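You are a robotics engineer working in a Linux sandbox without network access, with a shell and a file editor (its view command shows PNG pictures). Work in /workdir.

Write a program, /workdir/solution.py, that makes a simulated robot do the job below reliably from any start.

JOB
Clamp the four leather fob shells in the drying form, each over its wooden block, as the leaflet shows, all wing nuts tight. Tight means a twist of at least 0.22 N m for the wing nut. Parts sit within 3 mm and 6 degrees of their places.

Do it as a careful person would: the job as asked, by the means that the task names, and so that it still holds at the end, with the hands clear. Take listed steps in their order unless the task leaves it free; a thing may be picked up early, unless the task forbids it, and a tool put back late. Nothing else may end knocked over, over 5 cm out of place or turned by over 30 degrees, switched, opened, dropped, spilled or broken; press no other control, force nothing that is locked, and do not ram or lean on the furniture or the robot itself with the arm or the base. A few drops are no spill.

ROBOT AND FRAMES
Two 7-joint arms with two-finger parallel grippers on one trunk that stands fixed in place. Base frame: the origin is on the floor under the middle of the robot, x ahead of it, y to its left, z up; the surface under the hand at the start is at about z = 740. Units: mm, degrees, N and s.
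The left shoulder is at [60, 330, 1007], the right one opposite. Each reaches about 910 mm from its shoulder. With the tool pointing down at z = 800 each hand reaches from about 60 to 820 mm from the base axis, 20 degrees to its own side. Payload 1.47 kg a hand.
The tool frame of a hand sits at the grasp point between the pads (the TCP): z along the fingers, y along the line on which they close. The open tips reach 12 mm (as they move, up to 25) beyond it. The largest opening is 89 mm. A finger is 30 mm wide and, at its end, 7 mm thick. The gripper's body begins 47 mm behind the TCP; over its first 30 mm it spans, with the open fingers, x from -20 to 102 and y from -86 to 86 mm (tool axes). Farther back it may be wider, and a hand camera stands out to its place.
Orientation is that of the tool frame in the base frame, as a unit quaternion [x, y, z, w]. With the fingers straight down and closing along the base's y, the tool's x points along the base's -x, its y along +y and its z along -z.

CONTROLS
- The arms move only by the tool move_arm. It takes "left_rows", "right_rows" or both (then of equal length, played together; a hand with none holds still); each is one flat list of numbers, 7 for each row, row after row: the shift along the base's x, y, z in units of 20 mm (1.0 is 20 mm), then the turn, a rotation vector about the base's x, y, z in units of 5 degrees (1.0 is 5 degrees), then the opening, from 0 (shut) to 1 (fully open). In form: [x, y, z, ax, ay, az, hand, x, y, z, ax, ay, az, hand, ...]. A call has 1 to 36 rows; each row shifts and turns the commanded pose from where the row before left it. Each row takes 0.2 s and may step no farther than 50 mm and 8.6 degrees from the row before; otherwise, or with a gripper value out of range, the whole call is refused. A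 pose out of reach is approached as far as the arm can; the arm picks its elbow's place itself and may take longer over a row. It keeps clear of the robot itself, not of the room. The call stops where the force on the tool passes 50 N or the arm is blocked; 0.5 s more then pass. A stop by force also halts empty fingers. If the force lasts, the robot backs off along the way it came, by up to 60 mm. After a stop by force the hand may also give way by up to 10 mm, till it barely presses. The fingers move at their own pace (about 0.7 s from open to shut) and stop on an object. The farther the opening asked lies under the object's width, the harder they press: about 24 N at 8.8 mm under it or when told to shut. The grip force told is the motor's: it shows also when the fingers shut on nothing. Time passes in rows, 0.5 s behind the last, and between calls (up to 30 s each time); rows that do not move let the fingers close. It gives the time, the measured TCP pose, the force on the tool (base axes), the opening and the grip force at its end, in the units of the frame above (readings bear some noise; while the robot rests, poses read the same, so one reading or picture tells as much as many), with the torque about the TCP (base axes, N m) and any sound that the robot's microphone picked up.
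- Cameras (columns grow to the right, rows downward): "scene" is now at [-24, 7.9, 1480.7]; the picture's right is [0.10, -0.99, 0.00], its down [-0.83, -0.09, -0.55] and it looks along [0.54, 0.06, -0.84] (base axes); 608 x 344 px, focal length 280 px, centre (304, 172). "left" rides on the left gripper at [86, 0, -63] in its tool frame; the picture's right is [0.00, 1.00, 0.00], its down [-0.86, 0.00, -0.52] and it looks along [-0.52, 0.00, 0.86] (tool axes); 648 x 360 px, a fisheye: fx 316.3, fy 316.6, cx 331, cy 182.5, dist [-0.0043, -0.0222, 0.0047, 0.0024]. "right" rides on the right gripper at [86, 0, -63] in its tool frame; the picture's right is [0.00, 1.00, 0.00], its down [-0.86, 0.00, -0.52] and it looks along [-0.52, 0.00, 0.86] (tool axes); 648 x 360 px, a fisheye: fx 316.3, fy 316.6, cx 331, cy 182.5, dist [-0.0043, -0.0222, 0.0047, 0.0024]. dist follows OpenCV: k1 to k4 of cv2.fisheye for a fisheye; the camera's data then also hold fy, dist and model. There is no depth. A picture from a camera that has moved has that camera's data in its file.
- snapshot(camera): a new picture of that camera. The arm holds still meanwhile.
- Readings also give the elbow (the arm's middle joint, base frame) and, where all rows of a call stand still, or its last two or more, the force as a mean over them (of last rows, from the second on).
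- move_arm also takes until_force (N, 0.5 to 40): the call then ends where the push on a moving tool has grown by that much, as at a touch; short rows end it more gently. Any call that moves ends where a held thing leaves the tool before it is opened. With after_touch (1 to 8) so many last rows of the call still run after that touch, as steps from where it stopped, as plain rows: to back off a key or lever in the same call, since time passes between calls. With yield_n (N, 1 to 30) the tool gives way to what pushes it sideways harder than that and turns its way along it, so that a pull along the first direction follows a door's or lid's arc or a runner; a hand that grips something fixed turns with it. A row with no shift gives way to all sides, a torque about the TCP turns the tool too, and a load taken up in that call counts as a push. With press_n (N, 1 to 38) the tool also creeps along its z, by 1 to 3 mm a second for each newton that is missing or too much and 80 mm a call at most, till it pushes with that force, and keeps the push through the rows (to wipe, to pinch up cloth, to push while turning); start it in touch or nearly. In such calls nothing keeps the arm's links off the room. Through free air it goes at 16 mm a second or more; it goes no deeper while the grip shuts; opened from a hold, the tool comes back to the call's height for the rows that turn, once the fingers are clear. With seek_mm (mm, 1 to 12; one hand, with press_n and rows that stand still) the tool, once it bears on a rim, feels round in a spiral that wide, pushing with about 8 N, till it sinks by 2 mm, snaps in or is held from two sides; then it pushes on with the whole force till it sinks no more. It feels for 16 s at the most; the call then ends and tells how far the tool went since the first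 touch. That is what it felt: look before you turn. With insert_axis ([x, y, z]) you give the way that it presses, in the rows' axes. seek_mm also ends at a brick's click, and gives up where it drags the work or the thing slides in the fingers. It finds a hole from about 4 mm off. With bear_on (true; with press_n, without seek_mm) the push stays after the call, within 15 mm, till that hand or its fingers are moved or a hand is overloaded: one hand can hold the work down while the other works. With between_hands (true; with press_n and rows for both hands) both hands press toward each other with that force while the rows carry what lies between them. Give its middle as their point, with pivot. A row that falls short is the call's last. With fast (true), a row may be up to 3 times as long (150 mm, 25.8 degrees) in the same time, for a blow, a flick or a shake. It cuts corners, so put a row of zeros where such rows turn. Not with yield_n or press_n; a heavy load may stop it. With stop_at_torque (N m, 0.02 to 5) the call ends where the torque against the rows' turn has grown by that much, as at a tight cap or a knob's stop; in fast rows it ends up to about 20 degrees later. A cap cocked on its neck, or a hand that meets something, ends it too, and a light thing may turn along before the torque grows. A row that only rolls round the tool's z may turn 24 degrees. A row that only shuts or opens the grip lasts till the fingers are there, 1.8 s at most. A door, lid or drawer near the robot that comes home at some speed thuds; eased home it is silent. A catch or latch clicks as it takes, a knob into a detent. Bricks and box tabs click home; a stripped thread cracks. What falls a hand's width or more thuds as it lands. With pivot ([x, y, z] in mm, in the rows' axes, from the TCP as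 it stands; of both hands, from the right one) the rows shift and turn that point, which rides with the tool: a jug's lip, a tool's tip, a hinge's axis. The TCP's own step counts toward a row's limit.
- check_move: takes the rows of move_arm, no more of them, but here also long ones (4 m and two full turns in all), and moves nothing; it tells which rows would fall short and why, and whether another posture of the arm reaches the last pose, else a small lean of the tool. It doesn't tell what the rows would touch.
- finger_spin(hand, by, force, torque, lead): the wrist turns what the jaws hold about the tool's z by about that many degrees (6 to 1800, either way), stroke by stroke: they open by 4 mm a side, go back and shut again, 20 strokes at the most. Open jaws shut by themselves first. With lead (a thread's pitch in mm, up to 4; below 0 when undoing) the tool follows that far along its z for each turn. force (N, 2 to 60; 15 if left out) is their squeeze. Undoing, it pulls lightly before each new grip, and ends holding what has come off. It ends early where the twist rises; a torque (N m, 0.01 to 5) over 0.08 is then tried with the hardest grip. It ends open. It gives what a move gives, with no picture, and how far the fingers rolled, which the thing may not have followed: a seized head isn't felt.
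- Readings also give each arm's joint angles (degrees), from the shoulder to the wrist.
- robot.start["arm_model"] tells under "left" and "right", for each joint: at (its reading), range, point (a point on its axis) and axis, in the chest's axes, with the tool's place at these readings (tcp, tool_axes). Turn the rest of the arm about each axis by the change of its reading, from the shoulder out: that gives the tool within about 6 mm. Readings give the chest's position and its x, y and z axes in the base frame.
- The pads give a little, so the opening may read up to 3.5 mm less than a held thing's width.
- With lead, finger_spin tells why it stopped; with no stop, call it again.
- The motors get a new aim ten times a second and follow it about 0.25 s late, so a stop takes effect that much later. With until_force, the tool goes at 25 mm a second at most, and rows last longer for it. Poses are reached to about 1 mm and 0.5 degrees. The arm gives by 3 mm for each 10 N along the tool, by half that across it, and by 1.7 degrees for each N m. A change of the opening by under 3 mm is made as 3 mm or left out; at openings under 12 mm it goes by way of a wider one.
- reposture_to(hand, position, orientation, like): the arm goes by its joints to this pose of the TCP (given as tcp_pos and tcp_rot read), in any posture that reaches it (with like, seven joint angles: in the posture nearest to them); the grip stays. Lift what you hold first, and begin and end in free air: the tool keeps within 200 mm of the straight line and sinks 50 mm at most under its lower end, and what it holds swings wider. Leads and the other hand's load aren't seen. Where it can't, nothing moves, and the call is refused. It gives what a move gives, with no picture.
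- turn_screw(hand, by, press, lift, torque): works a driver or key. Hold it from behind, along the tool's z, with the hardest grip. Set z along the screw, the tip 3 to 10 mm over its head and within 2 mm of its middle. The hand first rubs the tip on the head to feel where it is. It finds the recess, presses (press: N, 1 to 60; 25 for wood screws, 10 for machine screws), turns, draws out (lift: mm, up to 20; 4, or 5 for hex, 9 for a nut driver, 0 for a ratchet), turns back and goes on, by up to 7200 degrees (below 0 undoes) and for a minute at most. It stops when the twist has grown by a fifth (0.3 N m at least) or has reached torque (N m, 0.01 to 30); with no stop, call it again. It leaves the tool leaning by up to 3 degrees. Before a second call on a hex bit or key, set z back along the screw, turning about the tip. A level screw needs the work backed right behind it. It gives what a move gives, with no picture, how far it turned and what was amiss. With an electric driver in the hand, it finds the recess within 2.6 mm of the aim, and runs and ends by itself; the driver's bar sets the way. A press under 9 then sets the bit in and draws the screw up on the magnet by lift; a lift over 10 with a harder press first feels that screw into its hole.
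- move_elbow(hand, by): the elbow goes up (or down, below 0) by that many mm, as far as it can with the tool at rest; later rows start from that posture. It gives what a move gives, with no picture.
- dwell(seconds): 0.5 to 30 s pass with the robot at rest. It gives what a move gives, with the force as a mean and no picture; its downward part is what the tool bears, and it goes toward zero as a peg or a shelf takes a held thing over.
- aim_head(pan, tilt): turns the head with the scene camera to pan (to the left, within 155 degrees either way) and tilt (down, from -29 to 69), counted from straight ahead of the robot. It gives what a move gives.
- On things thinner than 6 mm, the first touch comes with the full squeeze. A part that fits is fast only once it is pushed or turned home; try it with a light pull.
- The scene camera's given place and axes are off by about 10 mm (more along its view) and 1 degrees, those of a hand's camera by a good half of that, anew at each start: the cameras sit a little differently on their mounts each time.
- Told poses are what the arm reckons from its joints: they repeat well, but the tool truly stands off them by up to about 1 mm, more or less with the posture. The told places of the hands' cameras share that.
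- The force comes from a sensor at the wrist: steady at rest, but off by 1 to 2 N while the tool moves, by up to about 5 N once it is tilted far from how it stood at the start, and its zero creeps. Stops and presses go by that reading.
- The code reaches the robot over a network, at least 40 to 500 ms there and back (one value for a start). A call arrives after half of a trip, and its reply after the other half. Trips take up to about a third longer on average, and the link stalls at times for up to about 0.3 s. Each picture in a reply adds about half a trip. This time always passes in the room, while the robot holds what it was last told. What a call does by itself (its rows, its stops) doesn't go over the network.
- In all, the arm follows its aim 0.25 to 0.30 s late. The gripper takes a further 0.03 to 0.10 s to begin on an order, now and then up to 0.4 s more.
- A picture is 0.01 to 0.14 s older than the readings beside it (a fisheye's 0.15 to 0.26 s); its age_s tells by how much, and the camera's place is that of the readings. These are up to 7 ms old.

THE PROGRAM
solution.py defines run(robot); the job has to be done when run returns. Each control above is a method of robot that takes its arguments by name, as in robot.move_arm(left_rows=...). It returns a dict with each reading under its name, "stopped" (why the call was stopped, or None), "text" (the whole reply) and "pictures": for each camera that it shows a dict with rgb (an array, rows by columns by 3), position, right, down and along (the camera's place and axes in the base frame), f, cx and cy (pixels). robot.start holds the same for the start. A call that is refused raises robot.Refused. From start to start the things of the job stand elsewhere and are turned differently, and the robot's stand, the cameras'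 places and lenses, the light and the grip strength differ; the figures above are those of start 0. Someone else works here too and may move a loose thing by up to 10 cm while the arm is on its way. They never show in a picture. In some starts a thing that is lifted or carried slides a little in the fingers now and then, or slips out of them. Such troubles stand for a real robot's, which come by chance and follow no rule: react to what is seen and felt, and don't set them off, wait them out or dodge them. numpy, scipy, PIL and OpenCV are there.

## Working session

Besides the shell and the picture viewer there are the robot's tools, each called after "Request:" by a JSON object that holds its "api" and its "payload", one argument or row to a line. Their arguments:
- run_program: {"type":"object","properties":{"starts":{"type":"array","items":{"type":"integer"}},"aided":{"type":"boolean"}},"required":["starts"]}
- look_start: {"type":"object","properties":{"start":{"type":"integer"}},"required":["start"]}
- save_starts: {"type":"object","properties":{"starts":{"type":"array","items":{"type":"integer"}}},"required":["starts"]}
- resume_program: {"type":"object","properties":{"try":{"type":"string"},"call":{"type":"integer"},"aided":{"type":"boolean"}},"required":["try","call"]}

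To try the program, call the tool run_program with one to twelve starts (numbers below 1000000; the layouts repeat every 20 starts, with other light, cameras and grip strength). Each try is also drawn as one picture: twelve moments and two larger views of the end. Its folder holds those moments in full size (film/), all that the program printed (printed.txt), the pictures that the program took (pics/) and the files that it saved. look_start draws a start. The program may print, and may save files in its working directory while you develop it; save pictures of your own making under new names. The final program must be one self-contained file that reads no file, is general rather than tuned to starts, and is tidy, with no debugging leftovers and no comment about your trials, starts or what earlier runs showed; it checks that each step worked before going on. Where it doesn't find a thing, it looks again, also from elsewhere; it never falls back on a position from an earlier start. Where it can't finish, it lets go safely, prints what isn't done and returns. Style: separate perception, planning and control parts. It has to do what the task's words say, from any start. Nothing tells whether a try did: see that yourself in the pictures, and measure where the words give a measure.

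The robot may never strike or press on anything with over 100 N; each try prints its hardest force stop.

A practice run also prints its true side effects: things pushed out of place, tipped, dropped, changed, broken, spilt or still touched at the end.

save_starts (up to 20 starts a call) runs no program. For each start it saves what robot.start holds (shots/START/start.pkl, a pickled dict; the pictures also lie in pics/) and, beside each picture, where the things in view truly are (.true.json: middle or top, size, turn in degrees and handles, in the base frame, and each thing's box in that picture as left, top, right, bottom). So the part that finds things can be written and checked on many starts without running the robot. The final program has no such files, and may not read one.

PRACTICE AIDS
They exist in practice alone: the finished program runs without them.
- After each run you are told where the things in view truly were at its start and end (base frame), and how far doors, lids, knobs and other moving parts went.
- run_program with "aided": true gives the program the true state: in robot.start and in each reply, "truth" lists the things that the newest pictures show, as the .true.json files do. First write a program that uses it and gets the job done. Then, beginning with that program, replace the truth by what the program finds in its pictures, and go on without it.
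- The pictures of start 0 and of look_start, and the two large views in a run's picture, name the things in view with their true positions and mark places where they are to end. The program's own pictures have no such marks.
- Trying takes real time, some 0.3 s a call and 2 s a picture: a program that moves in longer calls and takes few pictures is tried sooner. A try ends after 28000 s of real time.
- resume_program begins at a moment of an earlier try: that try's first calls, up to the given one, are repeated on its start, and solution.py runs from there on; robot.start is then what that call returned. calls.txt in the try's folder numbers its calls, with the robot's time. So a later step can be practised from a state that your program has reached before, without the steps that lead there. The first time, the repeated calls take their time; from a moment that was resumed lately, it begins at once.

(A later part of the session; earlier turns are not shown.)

```bash
cd /workdir && cat src/e_control.py; sed -n 1,330p src/f_job.py
```

```text
# ======================================================================================
# Control: the moves of one arm
# ======================================================================================

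STILL = np.zeros(6)
FASTEST_ROLL = 22.5  # Degrees a row.
CONTACT_FORCE = 10.0  # More than the load and the sensor's error can account for.


class Setback(Exception):
    """A step did not go as planned, but may be tried again."""


class Shortfall(Setback):
    """An arm could not follow its way in the posture that it had."""


class Impasse(Exception):
    """The job cannot go on."""


class Arm:
    """One arm with its hand and camera."""

    def __init__(self, robot, side):
        self.robot, self.side, self.optics = robot, side, Optics()
        self.hold, self.opening = None, FULL_GAP
        self.offset = STILL  # From the told pose to the one that the camera's data give.
        self._read(robot.start)

    def _read(self, reply):
        names = ("tcp_pos", "tcp_rot", "finger_gap", "ft_force", "ft_torque", "elbow")
        place, rotation, self.gap, self.force, self.torque, self.elbow = (reply[f"{self.side}_{n}"] for n in names)
        self.told = pose(place, Rotation.from_quat(rotation).as_matrix())

    @property
    def pose(self):
        return nudged(self.told, self.offset)

    def _call(self, control, **arguments):
        """Tells why the call was stopped, or None."""
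        try:
            reply = getattr(self.robot, control)(**arguments)
        except self.robot.Refused as refusal:
            raise Setback(f"the {self.side} arm refused a move: {refusal}") from refusal
        self._read(reply)
        if self.hold and self.gap < 2:
            name, self.hold = self.hold.shape.name, None
            raise Setback(f"the {name} slipped out of the fingers")
        return reply["stopped"]

    def _play(self, steps, **options):
        opening = min(self.opening / FULL_GAP, 1)
        rows = [float(number) for step in steps for number in (*step[:3] / 20, *step[3:] / 5, opening)]
        return self._call("move_arm", **{self.side + "_rows": rows}, **options)

    @property
    def carried(self):
        """Points of the fingers and of what they hold, in the tool frame."""
        if self.hold:
            return np.vstack([finger_points(self.gap), self.hold.points])
        return np.vstack([finger_points(self.gap), finger_points(self.opening)])

    def reposture(self, goal):
        """Go to a pose that faces away from the shoulder, with the elbow up and the wrist unwound."""
        shoulder_turn = -SIDES[self.side] * bearing(self.side, goal[:3, 3])
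        self._call("reposture_to", hand=self.side, position=goal[:3, 3].tolist(),
                   orientation=Rotation.from_matrix(goal[:3, :3]).as_quat().tolist(),
                   like=[shoulder_turn, -14, 0, 129, 0, 65, 0])

    def raise_elbow(self):
        """Bring the elbow back over the arm if it has wandered aside, where it costs reach and might meet a wall."""
        wrist = posture(self.side, self.pose)[1] - SHOULDER[self.side]
        if abs((self.elbow - SHOULDER[self.side]) @ unit(np.cross(Z, wrist))) > 55:
            self._call("move_elbow", hand=self.side, by=150)

    def follow(self, poses, within=3.0):
        """Go through the poses in free air, and come to rest within so many mm and degrees of the last."""
        for _ in range(3):
            steps = []
            for start, goal in zip([self.pose] + poses, poses):
                count = max(rows_between(start, goal), 1)
                steps += [difference(goal, start) / count] * count
            for leg in np.array_split(steps + [STILL], len(steps) // 14 + 1):
                stopped = self._play(leg)
                if norm(self.force) > CONTACT_FORCE:
                    raise Setback(f"the {self.side} hand met something on its way")
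                if len(leg) > 5:
                    self.raise_elbow()
                if stopped:
                    raise (Shortfall if "blocked" in stopped else Setback)(f"the {self.side} arm was {stopped}")
            poses = poses[-1:]
            miss = np.linalg.norm(difference(poses[0], self.pose).reshape(2, 3), axis=1).max()
            if miss < within or miss > 25:
                break
        if miss > within + 2:
            raise Shortfall(f"the {self.side} arm fell short")

    def rise(self, height):
        start = self.pose
        self.follow([shifted(start, Z * up) for up in np.linspace(0, height, int(height / 15) + 2)[1:]], within=10)

    def feel(self, goal, force):
        """Go slowly to the goal. Tells whether a touch ended the move first."""
        step = difference(goal, self.pose)
        count = min(int(max(norm(step[:3]), norm(step[3:])) / 3 + 1), 36)
        return self._play([step / count] * count, until_force=force) is not None

    def bear_down(self, force, **options):
        self._play([STILL] * 2, press_n=force, insert_axis=[0, 0, -1], **options)

    def wipe(self, shift, force):
        """Go sideways while bearing down."""
        count = int(norm(shift) / 3 + 1)
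        self._play([STILL] * 3 + [np.r_[shift / count, 0, 0, 0]] * count, press_n=force, insert_axis=[0, 0, -1])

    def grip(self, width):
        """Close the fingers on something of this width, or fail."""
        self.open(0)
        if abs(self.gap - width) > 4.5:
            raise Setback(f"the fingers closed to {self.gap:.0f} mm, not {width:.0f} mm")

    def open(self, gap):
        self.hold, self.opening = None, gap
        self._play([STILL])

    def roll(self, degrees, pace=FASTEST_ROLL, sink=0.0, **options):
        """Turn about the upright tool's axis. Tells whether the move was stopped."""
        count = int(np.clip(np.ceil(abs(degrees) / pace), 1, 36))
        axis = -self.pose[:3, 2]
        return self._play([np.r_[-sink * Z, degrees * axis] / count] * count, **options) is not None

    def strain(self, degrees):
        """Turn a little against what is held, and rest. Gives the torque about the upright axis."""
        self._play([np.r_[0, 0, 0, -degrees * self.pose[:3, 2]], STILL, STILL])
        return self.torque[2]

    def look(self):
        view = View(self.robot.snapshot(camera=self.side)["pictures"][self.side], self.optics, self.gap)
        self.offset = difference(view.tool, self.told)
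        return view


# ======================================================================================
# The job
# ======================================================================================

FRAME_PLACE, NUT_PLACES = STEPS["frame"][0], STEPS["wing nuts"]
SNUG, TIGHT = 0.12, 0.37  # N m. Each nut is taken well past the 0.22 asked for, as its neighbours relieve it.
NUT_STIFFNESS, GRIP_STIFFNESS = 0.011, 0.06  # N m gained in a degree while a seated nut turns, and while it stands.
SLACK = 0.8  # Left under each wing nut until all four are on, since one alone would lever the frame up.
THREADED = STUD_HEIGHT - LEAD_IN - 2.5  # A wing nut lower than this cannot come off its stud.
ATTEMPTS = 16


class Workplace:
    """Moves the arms about the table, and keeps what is known of it up to date."""

    def __init__(self, robot):
        self.robot, self.world, self.head = robot, World(), Optics()
        self.arms = {side: Arm(robot, side) for side in SIDES}
        self.arm = None  # The arm that is out over the table. The other one is parked.
        self.doubts = []  # Points at which a close look found no part.

    def use(self, side):
        if self.arm and self.arm.side != side:
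            self.park()
        self.arm = self.arms[side]
        return self.arm

    def move(self, goal, within):
        arm = self.arm
        arm.follow(route(arm.side, arm.pose, goal, arm.carried, Relief(self.world)), within)

    def park(self):
        """Take the arm out of the way. It swings by its joints, which keeps its elbow off a wall beside the table."""
        arm, goal = self.arm, self.world.parking[self.arm.side]
        if rows_between(arm.pose, goal) > 1:
            retry(lambda: self.move(clear_of_table(arm.side, arm.pose, self.world), 15), 3)
            try:
                arm.reposture(goal)
            except Setback:
                self.move(goal, 15)

    def travel(self, goal, within=3.0):
        try:
            self.move(goal, within)
        except Shortfall:
            self.park()
            self.move(goal, within)

    def effort(self, side, tool):
        """The cost of getting a hand to this pose."""
        if side == self.arm.side:
            return abs(twist_of(side, tool) - twist_of(side, self.arm.pose)) / 90
        return np.inf if self.arm.hold else 4.0

    def look_at(self, target, distance, lean, facing=None, sides=tuple(SIDES)):
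        """A view of the target from the hand that gets there most easily."""
        relief, options = Relief(self.world), []
        for side in sides:
            wanted = facing_of(self.arms[side].pose) if facing is None else facing
            cost, tool = viewpoint(side, relief, target, distance, wanted, lean) or (np.inf, None)
            options.append((cost + self.effort(side, tool) if tool is not None else cost, side, tool))
        if not cheapest(options):
            raise Setback("no hand can look there")
        _, side, tool = cheapest(options)
        arm = self.use(side)
        arm.opening = arm.opening if arm.hold else FULL_GAP
        self.travel(tool, within=15)
        return arm.look()

    def set_up(self):
        world = self.world
        corners = table_corners(View(self.robot.start["pictures"]["scene"], self.head), world.grid, world.table)
        if corners is not None:
            world.fence_in(corners)
        self.stow()
        self.overlook()
        self.stow()
        for side in ("right", "left"):
            self.use(side)
            retry(self.calibrate, 3)
            retry(self.locate_form, 3)
            for aside in (150, 300, 450):
                self.survey(carry(world.base, (-SIDES[side] * aside, -60, 0)), SMALL_PARTS, any_side=False)

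    def stow(self):
        """Choose where the hands wait, as far as the walls are known, and bring both there."""
        for side, arm in self.arms.items():
            self.world.parking[side] = parking(side, Relief(self.world))
            arm.reposture(self.world.parking[side])

    def overlook(self):
        """Find the table, the frame, the base and the leaflet with the head's camera."""
        world = self.world
        for pan, tilt_down in ((0, 52), (15, 45), (-15, 45), (0, 62), (0, 38)):
            self.robot.aim_head(pan=pan, tilt=tilt_down)
            view = View(self.robot.snapshot(camera="scene")["pictures"]["scene"], self.head)
            middle = (500, 0, world.table)
            frame = find_large(FRAME, view, middle, 450)
            base = frame and find_large(BASE, view, middle, 450, [(FRAME, frame.pose)])
            leaflet = base and find_large(LEAFLET, view, base.pose[:3, 3] + (250, 0, -BASE_THICKNESS), 350,
                                          [(FRAME, frame.pose), (BASE, base.pose)], (-40, 41), (25, 25, 3, 0.1, 1, 6))
            if leaflet:
                world.loose = [frame]
                world.leaflet = level_pose(*leaflet.pose[:2, 3], world.table, azimuth(leaflet.pose[:3, 0]))
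                world.base = BASE.twin_nearest(base.pose, level_pose(0, 0, 0, -90))
                world.fence_in(table_corners(view, world.grid, world.table))
                world.map_ground(view)
                return
        raise Impasse("the drying form, its frame and the leaflet were not all found")

    def calibrate(self):
        """Learn how the hand's camera sits from four views of the frame, and the frame's height from a touch."""
        arm, world = self.arm, self.world
        arm.optics.correction = np.eye(4)
        frame = next(part for part in world.loose if part.shape is FRAME)
        views, seen = [], []
        for twist, lean, along in ((-100, 10, 0), (-30, -5, 70), (40, 25, -70), (110, 5, 0)):
            target = carry(frame.pose, (along, 0, FRAME_THICKNESS))
            views.append(self.look_at(target, 215, lean, bearing(arm.side, target) + twist, [arm.side]))
            found = find_large(FRAME, views[-1], (*frame.pose[:2, 3], world.table), 130, spread=(20, 20, 5, 1, 1, 6))
            if found is None:
                raise Setback("the frame was not seen")
            seen.append(found.pose)
            frame.pose = level_pose(*found.pose[:2, 3], world.table, azimuth(found.pose[:3, 0]))
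        frame.pose = calibrate(views, seen, frame.pose, 3.0).pose
        world.table = self.touch(frame.pose) - FRAME_THICKNESS
        result = calibrate(views, [frame.pose] * 4, shifted(frame.pose, Z * (world.table - frame.pose[2, 3])), 0.02)
        if result.quality < 0.6:
            raise Setback("the views of the frame do not agree")
        frame.pose = result.pose

    def touch(self, frame):
        """The height of the frame's top, felt with shut fingers at its nearer end."""
        arm = self.arm
        spot = min(carry(frame, [(x, 0, FRAME_THICKNESS) for x in (-101, 101)]),
                   key=lambda point: abs(norm((point - SHOULDER[arm.side])[:2]) - 450))
        tool = hand_pose(spot + Z * fingertip(0), bearing(arm.side, spot) + 60)
        arm.opening = 0
        self.travel(shifted(tool, 14 * Z))
        if not arm.feel(shifted(tool, -8 * Z), 4):
            raise Setback("the frame was not felt")
        arm.bear_down(4)
        height = arm.pose[2, 3] - fingertip(0)
        arm.rise(20)
        return height

    def held_covers(self):
        hold = self.arm.hold
        return [(hold.shape, self.arm.pose @ hold.grip)] if hold else []

    def stud_covers(self, shape):
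        """A washer is the one part of which the studs hide much."""
        return [(FITTINGS, self.world.base)] if shape is WASHER else []

    def track_form(self, view, span=0):
        """Bring the form's pose up to date from a close view, or from a full one if it may have moved by a span.

        Tells whether it was seen.
        """
        world = self.world
        framed = FRAME_PLACE in world.fitted
        shape, local = (FRAME, world.fitted[FRAME_PLACE]) if framed else (BASE, np.eye(4))
        covers = self.held_covers() + [(s, T) for s, T in world.fitted_things() if not framed or s in (WASHER, NUT)]
        guess = shifted(world.base, Z * (world.table + BASE_THICKNESS - world.base[2, 3])) @ local
        seen = fit(shape, guess, [view], (3, 3, 0.3, 0.01, 0.01, 1.5), covers=covers)
        if seen.quality < 0.7 and span:
            foot = (*guess[:2, 3], shape.bottom(guess))
            found = find_large(shape, view, foot, span, self.held_covers(), spread=(20, 20, 0.3, 0.01, 0.01, 6))
            seen = found and fit(shape, shape.twin_nearest(found.pose, guess), [view], (3, 3, 0.3, 0.01, 0.01, 1.5),
                                 covers=self.held_covers())
        if seen and seen.quality >= 0.5:
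            world.base = (seen.pose if span else tempered(seen, guess, view, covers)) @ inverse(local)
            return True
        return False

    def locate_form(self):
        """Look down on the whole form and at the leaflet behind it."""
        world = self.world
        for distance in (260, 340):
            view = self.look_at(world.base[:3, 3], distance, 15, sides=[self.arm.side])
            if self.track_form(view, span=140):
                world.leaflet = refit_leaflet(world.leaflet, view, self.held_covers() + [(BASE, world.base)])
                if not self.arm.hold:
                    world.map_ground(view)
                return view
        raise Setback("the form was not seen")

    def survey(self, target, shapes, any_side=True, distance=320):
        """Look for loose parts round the target, on the table and on the form."""
        world = self.world
        outward = np.copysign(90, target[1] - world.base[1, 3])
        try:
            view = self.look_at((*target[:2], world.table), distance, 18, facing=outward)
        except Setback:
            return
        large = [(shape, T) for shape, T in world.things() if shape in (BASE, FRAME, LEAFLET)]
        world.note(spot(shapes, view, (*target[:2], world.table + BOARD_HEIGHT / 2), 0.75 * distance, large, any_side))
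        if any_side and norm(target[:2] - world.base[:2, 3]) < 200:
            covers = [(FITTINGS, world.base), (LEAFLET, world.leaflet)]
            found = spot(shapes, view, world.form_top, 140, covers, on_table=False)
            world.note([part for part in found if world.over_form(part.centre)])
        world.map_ground(view)

    def find(self, place, near):
        """A loose part for the place. The table is looked over, from `near` outward, until enough of them are known."""
        world, shape = self.world, place.shape
        wanted = len(world.open_places(shape))
        targets = [carry(world.base, (x, y, 0)) for x in range(-500, 501, 200) for y in (-200, 0, 200)]
        for target in sorted(targets + [world.base[:3, 3]], key=lambda point: norm((point - near)[:2])):
            if sum(part.shape is shape and part.merit > 0.57 for part in world.loose) >= wanted:
                break
            self.survey(target, [shape])
        parts = [part for part in world.loose if part.shape is shape]
        if not parts:
            raise Impasse(f"no {shape.name} was found")

        def remoteness(part):
            way = -500 if apart(part.pose, world.base @ place.pose) < 10 else apart(part.pose, world.base)
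            return way + 3000 * max(0.7 - part.merit, 0) + 200 * self.doubts_about(part)

        return min(parts, key=remoteness)

    def doubts_about(self, part):
        return sum(norm((point - part.centre)[:2]) < 20 for point in self.doubts)


def retry(step, attempts):
    for left in reversed(range(attempts)):
        try:
            return step()
        except Setback:
            if not left:
                raise


class Job(Workplace):
    """The steps of the leaflet, each one checked."""

    def __init__(self, robot):
        super().__init__(robot)
        self.failed_grasps = []
        self.tight = set()

    def do(self):
        self.set_up()
        retry(self.draw_base_near, 3)
        for step in ("blocks", "shells", "frame", "washers"):
            self.complete(STEPS[step])
        for place in NUT_PLACES:
            self.install(place)
        self.tighten()

    def complete(self, places):
        """Fill the places, and look them over."""
        for _ in range(3):
            for place in places:
                self.install(place)
            view = retry(self.locate_form, 3)
            if all([self.confirm(place, view) for place in places]):
                return
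        raise Impasse(f"one {places[0].shape.name} does not stay in its place")

    def draw_base_near(self):
        """Where a stud is out of reach, take the base by two pins and slide it toward the robot."""
        world, distance = self.world, plan_pull(self.world)
        if distance < 10:
            return
        pins = [carry(SEATS[k][1], (x, 0, 0)) for k, x in ((0, -PIN_OFFSET["oval"]), (3, PIN_OFFSET["square"]))]
        span = norm(pins[0] - pins[1]) + 2 * PIN_RADIUS
        self.locate_form()
        tool = world.base @ hand_pose(np.mean(pins, axis=0) + Z * (3 + fingertip(span)), 90)
        arm = self.use(min(SIDES, key=lambda side: Relief(world).cost(side, tool) + self.effort(side, tool)))
        arm.opening = span + 9
        try:
            self.travel(shifted(tool, 14 * Z))
            arm.feel(tool, 5)
            arm.grip(span)
            arm.feel(shifted(arm.pose, -X * distance), 35)
        finally:
            world.base = shifted(world.base, (arm.pose - tool)[:3, 3] * (1, 1, 0))
            self.let_go()
        self.locate_form()

    def install(self, place):
        """Get a part into the place, trying anew after each setback."""
        world, near = self.world, self.world.base[:3, 3]
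        for _ in range(ATTEMPTS):
            try:
                if place not in world.fitted:
                    self.fetch(self.find(place, near), place)
                if place in world.fitted:
                    if place.shape is NUT and world.fitted[place][2, 3] > WASHER_TOP + 3 * SLACK:
                        self.screw(place, WASHER_TOP + SLACK)
                    return
            except Setback as setback:
                print(f"Trying again, as {setback}.")
                near = self.arm.pose[:3, 3]
                self.recover(place)
        raise Impasse(f"one {place.shape.name} could not be fitted")

    def fetch(self, part, place):
        """Take the part and fit it, or set it down so that it can be taken better."""
        part = self.examine(part, place)
        if part is None or part.shape is not place.shape:
            return
        for other in self.world.open_places(part.shape):
            home = self.home_of(part, other)
            if home is not None:
                self.world.forget(part)
                self.world.fitted[other] = home
                return
        way = self.choose_way(part, place)
        if isinstance(way, Drag):
            self.drag(part, way)
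            return
        self.take(part, way)
        if way.detours:
            self.put_down(place)
        else:
            self.insert(place)

    def choose_way(self, part, place):
        """A grasp for the part, or a drag first where it lies awkwardly."""
        relief = Relief(self.world, without=part)
        failed = [T for T in self.failed_grasps if norm(T[:2, 3] - part.centre[:2]) < 25]

        def bias(side, tool):
            return self.effort(side, tool) + 25 * sum(rows_between(tool, T) <= 1 for T in failed)
```

```bash
cd /workdir && sed -n 331,700p src/f_job.py; cat x/hook.py x/drops.py
```

```text
        way = plan_grasp(part, place, relief, bias)
        cramped = np.inf if way is None or len(failed) >= 3 else way.cramped + 10 * len(failed)
        if cramped > 25:
            drag = plan_drag(part, place, relief, self.effort)
            way = drag if drag and drag.cramped < cramped - 12 else way
        if way is None:
            self.world.forget(part)
            raise Setback(f"the {part.shape.name} is out of reach")
        return way

    def examine(self, part, place):
        """See the part from two close viewpoints. Gives what is truly there, or None."""
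        world, way = self.world, self.choose_way(part, place)
        arm, relief = self.use(way.side), Relief(world)
        facing = facing_of(way.tool) + 70 * self.doubts_about(part)
        hover = viewpoint(arm.side, relief, part.centre, 140 + 0.8 * part.shape.radius, facing)
        world.forget(part)
        if hover is None:
            return None
        world.loose.append(part)
        arm.opening, views = FULL_GAP, []
        for tool in (side_step(arm.side, relief, hover[1]), hover[1]):
            self.travel(tool, within=15)
            views.append(arm.look())
        if world.over_form(part.centre):
            self.track_form(views[-1])
        seen = identify(part, views, self.stud_covers(part.shape))
        for other in world.loose:
            faint_neighbour = other.merit < 0.6 and apart(other.pose, part.pose) < 45
            if other is part or overlap(other, seen or part) or faint_neighbour:
                world.forget(other)
        if seen is None:
            self.doubts.append(part.centre)
            self.survey(part.centre, [part.shape], distance=260)
            return None
        world.note([seen])
        for view in views:
            world.map_ground(view)
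        return seen if seen in world.loose else None

    def take(self, part, grasp):
        arm, tool, hold = self.use(grasp.side), grasp.tool, grasp.hold
        self.failed_grasps.append(tool)
        arm.opening = grasp.opening
        self.travel(run_up(tool, grasp.opening, hold.depth + 6, Relief(self.world, without=part)))
        if arm.feel(tool, 5):
            if norm(difference(tool, arm.pose)[:3]) > 8:
                raise Setback("something is under the fingers")
            arm.rise(0.5 + max(fingertip(hold.width) - fingertip(arm.gap), 0))
        shortfall = carry(inverse(arm.pose), tool[:3, 3]) * (1, 0, 1)
        arm.grip(hold.width)
        self.failed_grasps.pop()
        self.world.vacate(part)
        arm.hold = Hold(part.shape, shifted(hold.grip, shortfall), arm.gap, part.pose)
        arm.rise(25)

    def drag(self, part, drag):
        arm, world = self.use(drag.side), self.world
        arm.opening = 0
        self.travel(run_up(drag.tool, 0, 8, Relief(world, without=part)))
        self.failed_grasps = [T for T in self.failed_grasps if apart(T, drag.tool) > 40]
        if arm.feel(shifted(drag.tool, -8 * Z), 2) and arm.pose[2, 3] < drag.tool[2, 3] + 6:
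            arm.wipe(drag.shift, 4)
            world.vacate(part)
            world.note([part.moved(drag.shift)])
        arm.rise(30)

    def check_hold(self):
        """See how the part now sits between the fingers."""
        arm = self.arm
        view = arm.look()
        seen = fit_held(arm.hold.shape, arm.hold.grip, view)
        if seen.quality < 0.4:
            raise Setback(f"the {seen.shape.name} does not sit well in the fingers")
        arm.hold.grip = seen.pose
        return view

    def put_down(self, place):
        """Set the held part aside."""
        arm, world = self.arm, self.world
        shape = arm.hold.shape
        goal = plan_put_down(arm.side, arm.pose, arm.hold, place, Relief(world))
        if goal is None:
            raise Setback(f"there is no room to put the {shape.name} down")
        self.travel(shifted(goal, 14 * Z))
        arm.feel(shifted(goal, -3 * Z), 3)
        landing = settled(shape, arm.pose @ arm.hold.grip, world.table)
        self.let_go()
        world.note([Sighting(shape, landing, 1.0, 1.0, 1.0)])

    def let_go(self):
        arm = self.arm
        arm.open(min(max(arm.gap + 11, arm.opening), FULL_GAP))
        arm.rise(45)

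    def insert(self, place):
        arm, world = self.arm, self.world
        for tries_left in (2, 1, 0):
            local, home = self.line_up(place)
            grip = arm.hold.grip
            if self.lower(place, home):
                break
            arm.rise(place.entry + 10)
            if not tries_left or angle_between(grip[:3, 2], arm.hold.grip[:3, 2]) > 12:
                raise Setback(f"the {place.shape.name} does not go into its place")
            self.locate_form()
        self.let_go()
        world.fitted[place] = local
        view = arm.look()
        self.track_form(view)
        if not self.confirm(place, view):
            self.locate_form()

    def line_up(self, place):
        """Bring the held part just over its place. Gives that place in the base's frame and in the robot's."""
        arm, world = self.arm, self.world
        for _ in range(5):
            placing = plan_placing(arm.side, arm.hold, place, Relief(world), self.effort)
            if placing is None:
                raise Setback(f"the {place.shape.name} cannot be fitted as it is held")
            local = placing[1]
            offset = stand_off(place, arm.hold.tool_for(world.base @ local))
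            self.travel(arm.hold.tool_for(shifted(world.base @ local, offset)))
            view = self.check_hold()
            if not self.track_form(view):
                self.locate_form()
                continue
            home = world.base @ local
            if place.shape is WASHER and self.has_washer(home, view):
                world.fitted[place] = local
                raise Setback("the stud has its washer already")
            if place.on_stud:
                home = shifted(home, find_stud(home, world.base[2, 3], view, self.held_covers()))
            miss = difference(shifted(home, offset), arm.pose @ arm.hold.grip)
            if norm(miss[:3]) < 6 and norm(miss[3:]) < 6:
                self.travel(arm.hold.tool_for(shifted(home, Z * (place.entry + 5))), within=0.7)
                return local, home
        raise Setback(f"the {place.shape.name} could not be lined up")

    def has_washer(self, home, view):
        covers = self.held_covers() + self.stud_covers(WASHER)
        seen = fit_in_place(WASHER, home, view, covers)
        return seen.merit > 0.6 and norm(seen.pose[:3, 3] - home[:3, 3]) < 3 and looks_right(seen, view, covers)

    def lower(self, place, home):
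        """Let the held part down along its guide, feeling for the way in. Tells whether it went in."""
        arm, grip = self.arm, self.arm.hold.grip

        def height():
            return max((arm.pose @ held)[2, 3] for held in (grip, arm.hold.grip)) - home[2, 3]

        for _ in range(3):
            arm.feel(shifted(arm.pose, -Z * (height() + 2)), 2.5)
            touched_at = height()
            if touched_at > 1.5:
                arm.bear_down(4 if place.shape is WASHER else 6)
            if height() > place.entry - 2:
                arm.bear_down(6, seek_mm=3)
            if height() < 3 or height() > touched_at - 2:
                break
        self.check_hold()
        falls_home_from = place.entry - WASHER_THICKNESS if place.shape is WASHER else min(place.entry / 2, 6) + 0.3
        return height() < falls_home_from and apart(arm.pose @ arm.hold.grip, home) < 8

    def home_of(self, seen, place):
        """The pose in the base's frame that the part has if it sits in the place, or None.

        A part that is near its place and has sunk to its height is held there by its pins, block or studs.
        """
        local = inverse(self.world.base) @ seen.pose
        lowest = WASHER_TOP if place.shape is NUT else place.pose[2, 3]
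        home = place.shape.twin_nearest(place.pose, local)
        turned = 0 if place.on_stud else angle_between(local[:3, 0], home[:3, 0])
        sunk = lowest - 4 < local[2, 3] < home[2, 3] + 2.5 and tilt(local) < (15 if place.shape is WASHER else 5.5)
        if sunk and apart(local, home) < 4 and turned < 5.5:
            return local if place.shape is NUT else home
        return None

    def confirm(self, place, view):
        """Check a fitted part in a view. One that is amiss counts as loose again."""
        world = self.world
        seen = fit_in_place(place.shape, world.base @ world.fitted.pop(place), view, self.stud_covers(place.shape))
        home = self.home_of(seen, place) if seen.merit > 0.45 else None
        if home is None:
            seen.quality = seen.detail = 1.0
            world.note([seen])
        else:
            world.fitted[place] = home
        return home is not None

    def recover(self, place):
        """Empty the hand, and see where the form and the part have got to."""
        at_form = apart(self.arm.pose, self.world.base) < 200
        part_known = self.empty_hand(place) or place in self.world.fitted
        where = self.arm.pose[:3, 3]
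        if at_form:
            with contextlib.suppress(Setback):
                self.locate_form()
        if not part_known:
            self.survey(where, [place.shape], distance=260)

    def empty_hand(self, place):
        """Set what is held aside, or else on what is under the hand. Tells whether a part was set aside."""
        arm = self.arm
        for _ in range(2):
            with contextlib.suppress(Setback):
                if arm.hold:
                    arm.rise(25)
                    self.put_down(place)
                    return True
        with contextlib.suppress(Setback):
            if arm.hold:
                arm.feel(shifted(arm.pose, Z * (self.world.table - arm.pose[2, 3])), 3)
        with contextlib.suppress(Setback):
            self.let_go()
        return False

    def tighten(self):
        """Tighten the wing nuts crosswise, round after round, until none of them gives any more."""
        for place in NUT_PLACES:
            self.persist(self.screw, place)
        for _ in range(8):
            if max([self.persist(self.wring, place) for place in NUT_PLACES]) < 18:
                return
        raise Impasse("the wing nuts keep giving")

    def persist(self, step, place):
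        for _ in range(4):
            try:
                return step(place)
            except Setback as setback:
                print(f"Trying again, as {setback}.")
                self.recover(place)
        raise Impasse("a wing nut could not be tightened")

    @contextlib.contextmanager
    def fingers_round_nut(self, place, grip):
        """Lower the open fingers round a wing nut, and lift them afterwards. Gives the facing at which turns end."""
        plan = plan_strokes(place, Relief(self.world), self.effort)
        if plan is None:
            raise Impasse("a stud is out of reach")
        _, side, last = plan
        arm, tool = self.use(side), self.nut_grasp(place, grip, last)
        arm.opening = WING_SPAN + 14
        self.travel(shifted(tool, 14 * Z))
        try:
            if arm.feel(tool, 5):
                raise Setback("something is under the fingers")
            yield last
        finally:
            self.let_go()

    def nut_grasp(self, place, grip, last):
        """The hand on the wings, with up to half a turn to go till it faces `last`."""
        nut = self.world.base @ self.world.fitted[place]
        facing = last + 15 + (azimuth(nut[:3, 0]) + grip.facing - last - 15) % 180
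        return turning_pose(np.r_[nut[:2, 3], self.world.base[2, 3]], facing, grip)

    def grip_nut(self, place, grip, last):
        """Close the fingers on the wings. Gives the angle that the hand has left to turn."""
        arm, tool = self.arm, self.nut_grasp(place, grip, last)
        arm.roll(twist_of(arm.side, tool) - twist_of(arm.side, arm.pose))
        arm.follow([tool])
        arm.grip(grip.width)
        return (facing_of(arm.pose) - last - 10) % 360 + 10

    def screw(self, place, down_to=None):
        """Turn a wing nut by its wings' tips, half a turn at a time, until it is snug or down to that height."""
        world, snug = self.world, False
        with self.fingers_round_nut(place, BY_TIPS) as last:
            for stroke in range(18):
                if stroke % 3 == 0 or snug:
                    self.sight_nut(place)
                height = world.fitted[place][2, 3]
                to_go = (height - down_to) / THREAD_PITCH * 360 if down_to else 360
                if to_go < 40 or (snug and height < WASHER_TOP + 2.5):
                    return
                angle = min(self.grip_nut(place, BY_TIPS, last), to_go)
                start = facing_of(self.arm.pose)
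                snug = self.arm.roll(-angle, FASTEST_ROLL if down_to else 9, THREAD_PITCH * angle / 360,
                                     stop_at_torque=SNUG)
                turned = (start - facing_of(self.arm.pose) + 10) % 360 - 10
                world.fitted[place] = world.fitted[place] @ level_pose(0, 0, -THREAD_PITCH * turned / 360, -turned)
                self.arm.open(WING_SPAN + 14)
            raise Setback("a wing nut does not run down its thread")

    def wring(self, place):
        """Turn a wing nut by its wings' flats, in small steps, until it withstands the full twist. Gives the angle."""
        world, turned = self.world, 0.0
        self.tight.discard(place)
        with self.fingers_round_nut(place, BY_FLATS) as last:
            arm = self.arm
            if not self.track_form(arm.look()):
                raise Setback("the form is not where it was")
            idle_torque = arm.torque[2]
            while turned < 500:
                left = self.grip_nut(place, BY_FLATS, last)
                twist, stiffness = arm.torque[2] - idle_torque, GRIP_STIFFNESS
                while left > 0:
                    step, before = float(np.clip((TIGHT - twist) / stiffness, 2, 20)), twist
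                    twist = arm.strain(-step) - idle_torque
                    left, turned = left - step, turned + step
                    stiffness = max((twist - before) / step, NUT_STIFFNESS)
                    yaw = facing_of(arm.pose) + twist / GRIP_STIFFNESS - azimuth(world.base[:3, 0])
                    world.fitted[place] = level_pose(*world.fitted[place][:3, 3], yaw)
                    if twist >= TIGHT:
                        self.tight.add(place)
                        return turned
                arm.open(WING_SPAN + 14)
            raise Setback("a wing nut does not get tight")

    def sight_nut(self, place):
        """See how far the nut between the open fingers has come."""
        world, view = self.world, self.arm.look()
        if not self.track_form(view):
            raise Setback("the form is not where it was")
        guess = world.base @ world.fitted[place]
        seen = fit_on_stud(guess, view)
        local = inverse(world.base) @ seen.pose
        if seen.quality > 0.5 and apart(local, place.pose) < 4:
            world.fitted[place] = level_pose(*local[:3, 3], azimuth(local[:3, 0]))
        elif world.fitted[place][2, 3] > THREADED:
            del world.fitted[place]
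            world.note([Sighting(NUT, guess, 1.0, 1.0, 1.0)])
            raise Setback("a wing nut is not seen on its stud")

    def withdraw(self):
        """Take the hands clear, and say what is not done."""
        if self.arm and self.arm.hold:
            self.empty_hand(next(place for place in PLACES if place.shape is self.arm.hold.shape))
        try:
            if self.arm:
                self.park()
        except Setback as trouble:
            print(f"The hands may not be clear, as {trouble}.")
        for name, places in STEPS.items():
            missing = sum(place not in self.world.fitted for place in places)
            if missing:
                print(f"Not done: {missing} of {len(places)} {name} not fitted.")
        if len(self.tight) < len(STUDS):
            print(f"Not done: {len(STUDS) - len(self.tight)} of {len(STUDS)} wing nuts not tightened.")


def run(robot):
    job = Job(robot)
    try:
        job.do()
        print("The shells are clamped and all wing nuts are tight.")
    except (Setback, Impasse) as trouble:
        print(f"Stopping, as {trouble}.")
    finally:
        job.withdraw()


# ---- development logger ----
import time as _time, traceback as _tb, pickle as _pk, builtins as _bi
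np.set_printoptions(precision=1, suppress=True, linewidth=250)
_S = dict(t=0.0, n=0, truth=None, t0=_time.time(), job=None)
_L = open("log.txt", "w", buffering=1)
def log(*a): _bi.print(f"[{_S['n']} {_S['t']:.0f}]", *a, file=_L)
def print(*a):
    log("PRINT", *a); _bi.print(f"[{_S['n']}]", *a)
def _p(T): return f"{T[:3,3]} yaw {azimuth(T[:3,0]):.1f} tilt {tilt(T):.1f}"
def _s(s): return "None" if s is None else f"{s.shape.name} c{s.centre} yaw {azimuth(s.pose[:3,0]):.1f} tilt {tilt(s.pose):.1f} q{s.quality:.2f} d{s.detail:.2f} v{s.visible:.2f}"
def _true(c):
    if not _S["truth"]: return ""
    t = min(_S["truth"], key=lambda t: norm(np.array(t["centre"]) - c)); return f" TRUE {t['name']} {t['centre']} yaw {t.get('yaw')} tilt {t.get('tilt')}"
def _sw(side, T, elbow):
    w = T[:3, 3] - HAND_LENGTH * T[:3, 2] - SHOULDER[side]
    return SIDES[side] * (np.array(elbow) - SHOULDER[side]) @ unit(np.cross(Z, w))
class _Robot:
    def __init__(s, r): s._r = r; s.start = r.start; s.Refused = r.Refused
    def __getattr__(s, name):
        f = getattr(s._r, name)
        def call(**a):
            if _time.time() - _S["t0"] > _S.get("limit", 12500): raise TimeoutError("development time limit")
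            r = f(**a); _S["n"] += 1; _S["t"] = r.get("time_s", _S["t"])
            if name == "snapshot": _S["truth"] = r.get("truth"); log("   . snapshot", a["camera"]); return r
            side = "left" if "left_rows" in a or a.get("hand") == "left" else "right"; k = side + "_"
            T = pose(r[k + "tcp_pos"], Rotation.from_quat(r[k + "tcp_rot"]).as_matrix())
            o = {x: y for x, y in a.items() if not x.endswith("rows") and x not in ("insert_axis", "position", "orientation", "like")}
            log("   .", name[:9], side[0], len(a.get(k + "rows", [])) // 7, o or "", T[:3, 3], f"tw {twist_of(side,T):.1f} ln {180-tilt(T):.1f} gap {r[k+'finger_gap']} F", r[k + "ft_force"], "T", r[k + "ft_torque"], "q", np.round(r[k + "joint angles"]).astype(int), "el", np.round(r[k + "elbow"]).astype(int), "sw %.0f" % _sw(side, T, r[k + "elbow"]), (r["stopped"] or "")[:110], *[f"{x}={y}" for x, y in r.items() if "sound" in x or "went" in x or "micro" in x])
            return r
        return call
def _wrap(owner, name, before=None, after=None):
    f = getattr(owner, name) if not isinstance(owner, dict) else owner[name]
    def g(*a, **k):
        if before: before(*a, **k)
        try: r = f(*a, **k)
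        except Setback as e:
            if not getattr(e, "seen", 0): e.seen = 1; log("SETBACK in", name, e)
            raise
        if after: after(r, *a, **k)
        return r
    if isinstance(owner, dict): owner[name] = g
    else: setattr(owner, name, g)
_G = globals(); _last = {}
_wrap(_G, "fit_thoroughly", after=lambda r, *a, **k: _last.__setitem__("fit", r))
_wrap(_G, "fit", after=lambda r, *a, **k: _last.__setitem__("fit", r))
_wrap(_G, "identify", after=lambda r, p, v, *c: log("identify", _s(p), "->", _s(r), _true((r or p).centre)))
_wrap(_G, "fit_held", after=lambda r, s, g, v: log("held", difference(r.pose, g), f"q{r.quality:.2f} d{r.detail:.2f} v{r.visible:.2f}", s.centre(v.tool @ r.pose), _true(s.centre(v.tool @ r.pose))))
_wrap(_G, "find_stud", after=lambda r, *a: log("stud", r, f"q{_last['fit'].quality:.2f} v{_last['fit'].visible:.2f}"))
_wrap(_G, "calibrate", after=lambda r, v, *a: log("calibrate", _s(r), difference(v[0].optics.correction, np.eye(4)).round(2).tolist(), _true(r.centre)))
_wrap(_G, "spot", after=lambda r, *a, **k: log("spot", "; ".join(f"{s.shape.name} {s.centre.round()} t{tilt(s.pose):.0f} m{s.merit:.2f}" for s in r)))
_wrap(_G, "plan_pull", after=lambda r, *a: log("pull", r))
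_wrap(Workplace, "track_form", before=lambda j, *a, **k: _last.__setitem__("b", j.world.base), after=lambda r, j, *a, **k: log("form", r, difference(j.world.base, _last["b"])[[0, 1, 2, 5]], _p(j.world.base), f"q{_last['fit'].quality:.2f} v{_last['fit'].visible:.2f}"))
_wrap(Workplace, "touch", after=lambda r, *a: log("touch", r))
_wrap(Job, "choose_way", after=lambda g, *a: log("grasp", g.side, g.tool[:3, 3], f"tw {twist_of(g.side,g.tool):.0f} ln {180-tilt(g.tool):.0f} cr {g.cramped:.1f}", f"DRAG {g.shift}" if isinstance(g, Drag) else f"w {g.hold.width:.1f}/{g.opening:.0f} cost {g.cost:.1f} det {g.detours}"))
_wrap(Job, "home_of", after=lambda r, j, s, p: apart(inverse(j.world.base) @ s.pose, p.pose) < 15 and log("home", r is not None, s.shape.name, difference(inverse(j.world.base) @ s.pose, p.shape.twin_nearest(p.pose, inverse(j.world.base) @ s.pose)), f"m{s.merit:.2f}", _true(s.centre)))
_wrap(Job, "has_washer", after=lambda r, *a: log("has_washer", r, _s(_last['fit'])))
_wrap(Job, "lower", after=lambda r, j, p, h: log("lower", r, difference(j.arm.pose @ j.arm.hold.grip, h)))
_wrap(Job, "sight_nut", after=lambda r, j, p: log("nut", _p(j.world.fitted[p]), f"q{_last['fit'].quality:.2f}", carry(inverse(j.arm.pose), (j.world.base @ j.world.fitted[p])[:3, 3]), _true(NUT.centre(j.world.base @ j.world.fitted[p]))))
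_wrap(Job, "wring", after=lambda r, j, p: log("wrung %.0f" % r, _p(j.world.fitted[p])))
_wrap(Arm, "strain", after=lambda r, a, d: log("strain %.1f -> %.2f gap %.1f" % (d, r, a.gap)))
_wrap(_G, "fit_on_stud", after=lambda r, *a: _last.__setitem__("fit", r))
for _n in ("install", "screw", "tighten", "put_down", "recover", "wring", "complete", "take", "drag", "insert", "examine", "draw_base_near", "withdraw"):
    _wrap(Job, _n, before=lambda j, *a, _n=_n: log("==", _n, *[f"{x.shape.name} {x.pose[:2,3]}" if isinstance(x, Place) else x for x in a if isinstance(x, (Place, float))], f"real {_time.time()-_S['t0']:.0f}"))
_wrap(Workplace, "survey", before=lambda j, t, *a, **k: log("== survey", t))
_wrap(Arm, 'follow', after=lambda r, a, poses, within=3: (lambda d: (norm(d[:3]) > 1 or norm(d[3:]) > .7) and log('miss', d))(difference(poses[-1], a.pose)))
_look = Arm.look
def _look2(s):
    before = s.pose; v = _look(s); d = difference(v.tool, before)
    if norm(d[:3]) > .9 or norm(d[3:]) > .2: log("bias", d.round(2).tolist())
    _pk.dump(dict(gap=s.gap, correction=s.optics.correction, hold=s.hold and (s.hold.shape.name, s.hold.grip), base=_S["job"].world.base), open(f"look{_S['n']}.pk", "wb"))
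    return v
Arm.look = _look2
_init = Job.__init__
def _init2(s, r): _init(s, r); _S["job"] = s
Job.__init__ = _init2
_run = run
def run(robot):
    try: _run(_Robot(robot))
    except Exception:
        log(_tb.format_exc()); _bi.print(_tb.format_exc()[-900:])
    log("END real", _time.time() - _S["t0"])


# ---- fault injection (practice only): let parts go in mid-carry, and put the belief about the base off ----
def _inject(seed):
    rng = np.random.default_rng(seed); dropped = {}; follow = Arm.follow; insert = Job.insert; state = dict(place=None, n=0, k=int(rng.integers(3, 15)))
    def follow2(s, poses, within=3.0):
        place = state["place"]
        if s.hold and place is not None and place not in dropped and len(poses) > 2:
            dropped[place] = rng.random() < 0.6
            if dropped[place]:
                k = int(rng.integers(1, len(poses) + 1)); follow(s, poses[:k], 10)
                log("INJECT drop", s.hold.shape.name, (s.pose @ s.hold.grip)[:3, 3])
                s.opening = s.gap + 10; s._play([STILL])
                hold, s.hold = s.hold, None; s.rise(20); s.hold = hold
                s.opening = 0; s._play([STILL]); log("INJECT still held")
        return follow(s, poses, within)
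    def insert2(j, place):
        state["place"] = place; state["n"] += 1
        if state["n"] == state["k"]:
            d = np.r_[rng.uniform(-60, 60, 2), 0, 0, 0, rng.uniform(-12, 12)]; log("INJECT base", d); j.world.base = nudged(j.world.base, d)
        try: return insert(j, place)
        finally: state["place"] = None
    Arm.follow = follow2; Job.insert = insert2
    Job.screw = lambda *a: None; Job.tighten = lambda *a: None
def _flips():
    """Turn each block and shell upside down once, and stop when the shells are on."""
    fetch = Job.fetch; flipped = set(); complete = Job.complete
    def fetch2(j, part, place):
        if place in flipped: return fetch(j, part, place)
        part = j.examine(part, place)
        if part is None or part.shape is not place.shape: return
        flipped.add(place); T = part.pose; ways = []
        for sign in (1, -1):
            across = sign * T[:3, 0]; down = -T[:3, 2]
            ways.append((0, *pinch(part, pose(carry(T, part.shape.waist), np.column_stack([np.cross(across, down), across, down])), 4.0, 0, -28)))
        grasps = possible_grasps(part, ways, Relief(j.world, without=part), j.effort)
        if not grasps or grasps[0].cramped > 25: log("INJECT no flip"); return
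        log("INJECT flip"); j.take(part, grasps[0])
        j.arm.hold.put_down_leans = lambda: iter([(3, [(80.0, 0)])])
        j.put_down(place)
    def complete2(j, places):
        if places[0].shape is FRAME: raise Impasse("the test is over")
        complete(j, places)
    Job.fetch = fetch2; Job.complete = complete2
_run2 = run
def run(robot):
    x = robot.start["left_tcp_pos"]; log("start", x)
    for seed, p in _TESTED.items():
        if norm(np.subtract(x, p)) < 1.5: log("INJECT on"); _flips() if seed in (1001, 1008) else _inject(seed)
    _run2(robot)
_TESTED = {1001: (456.0, 80.7, 1024.7), 1008: (446.8, 236.8, 1055.1), 1011: (379.6, 264.4, 1090.0), 1014: (295.5, 654.1, 1033.3), 1023: (415.1, 204.7, 1090.3), 1036: (421.7, 287.4, 1041.8), 1047: (409.1, 217.2, 1072.2), 1002: (414.9, 205.0, 1064.2)}
```

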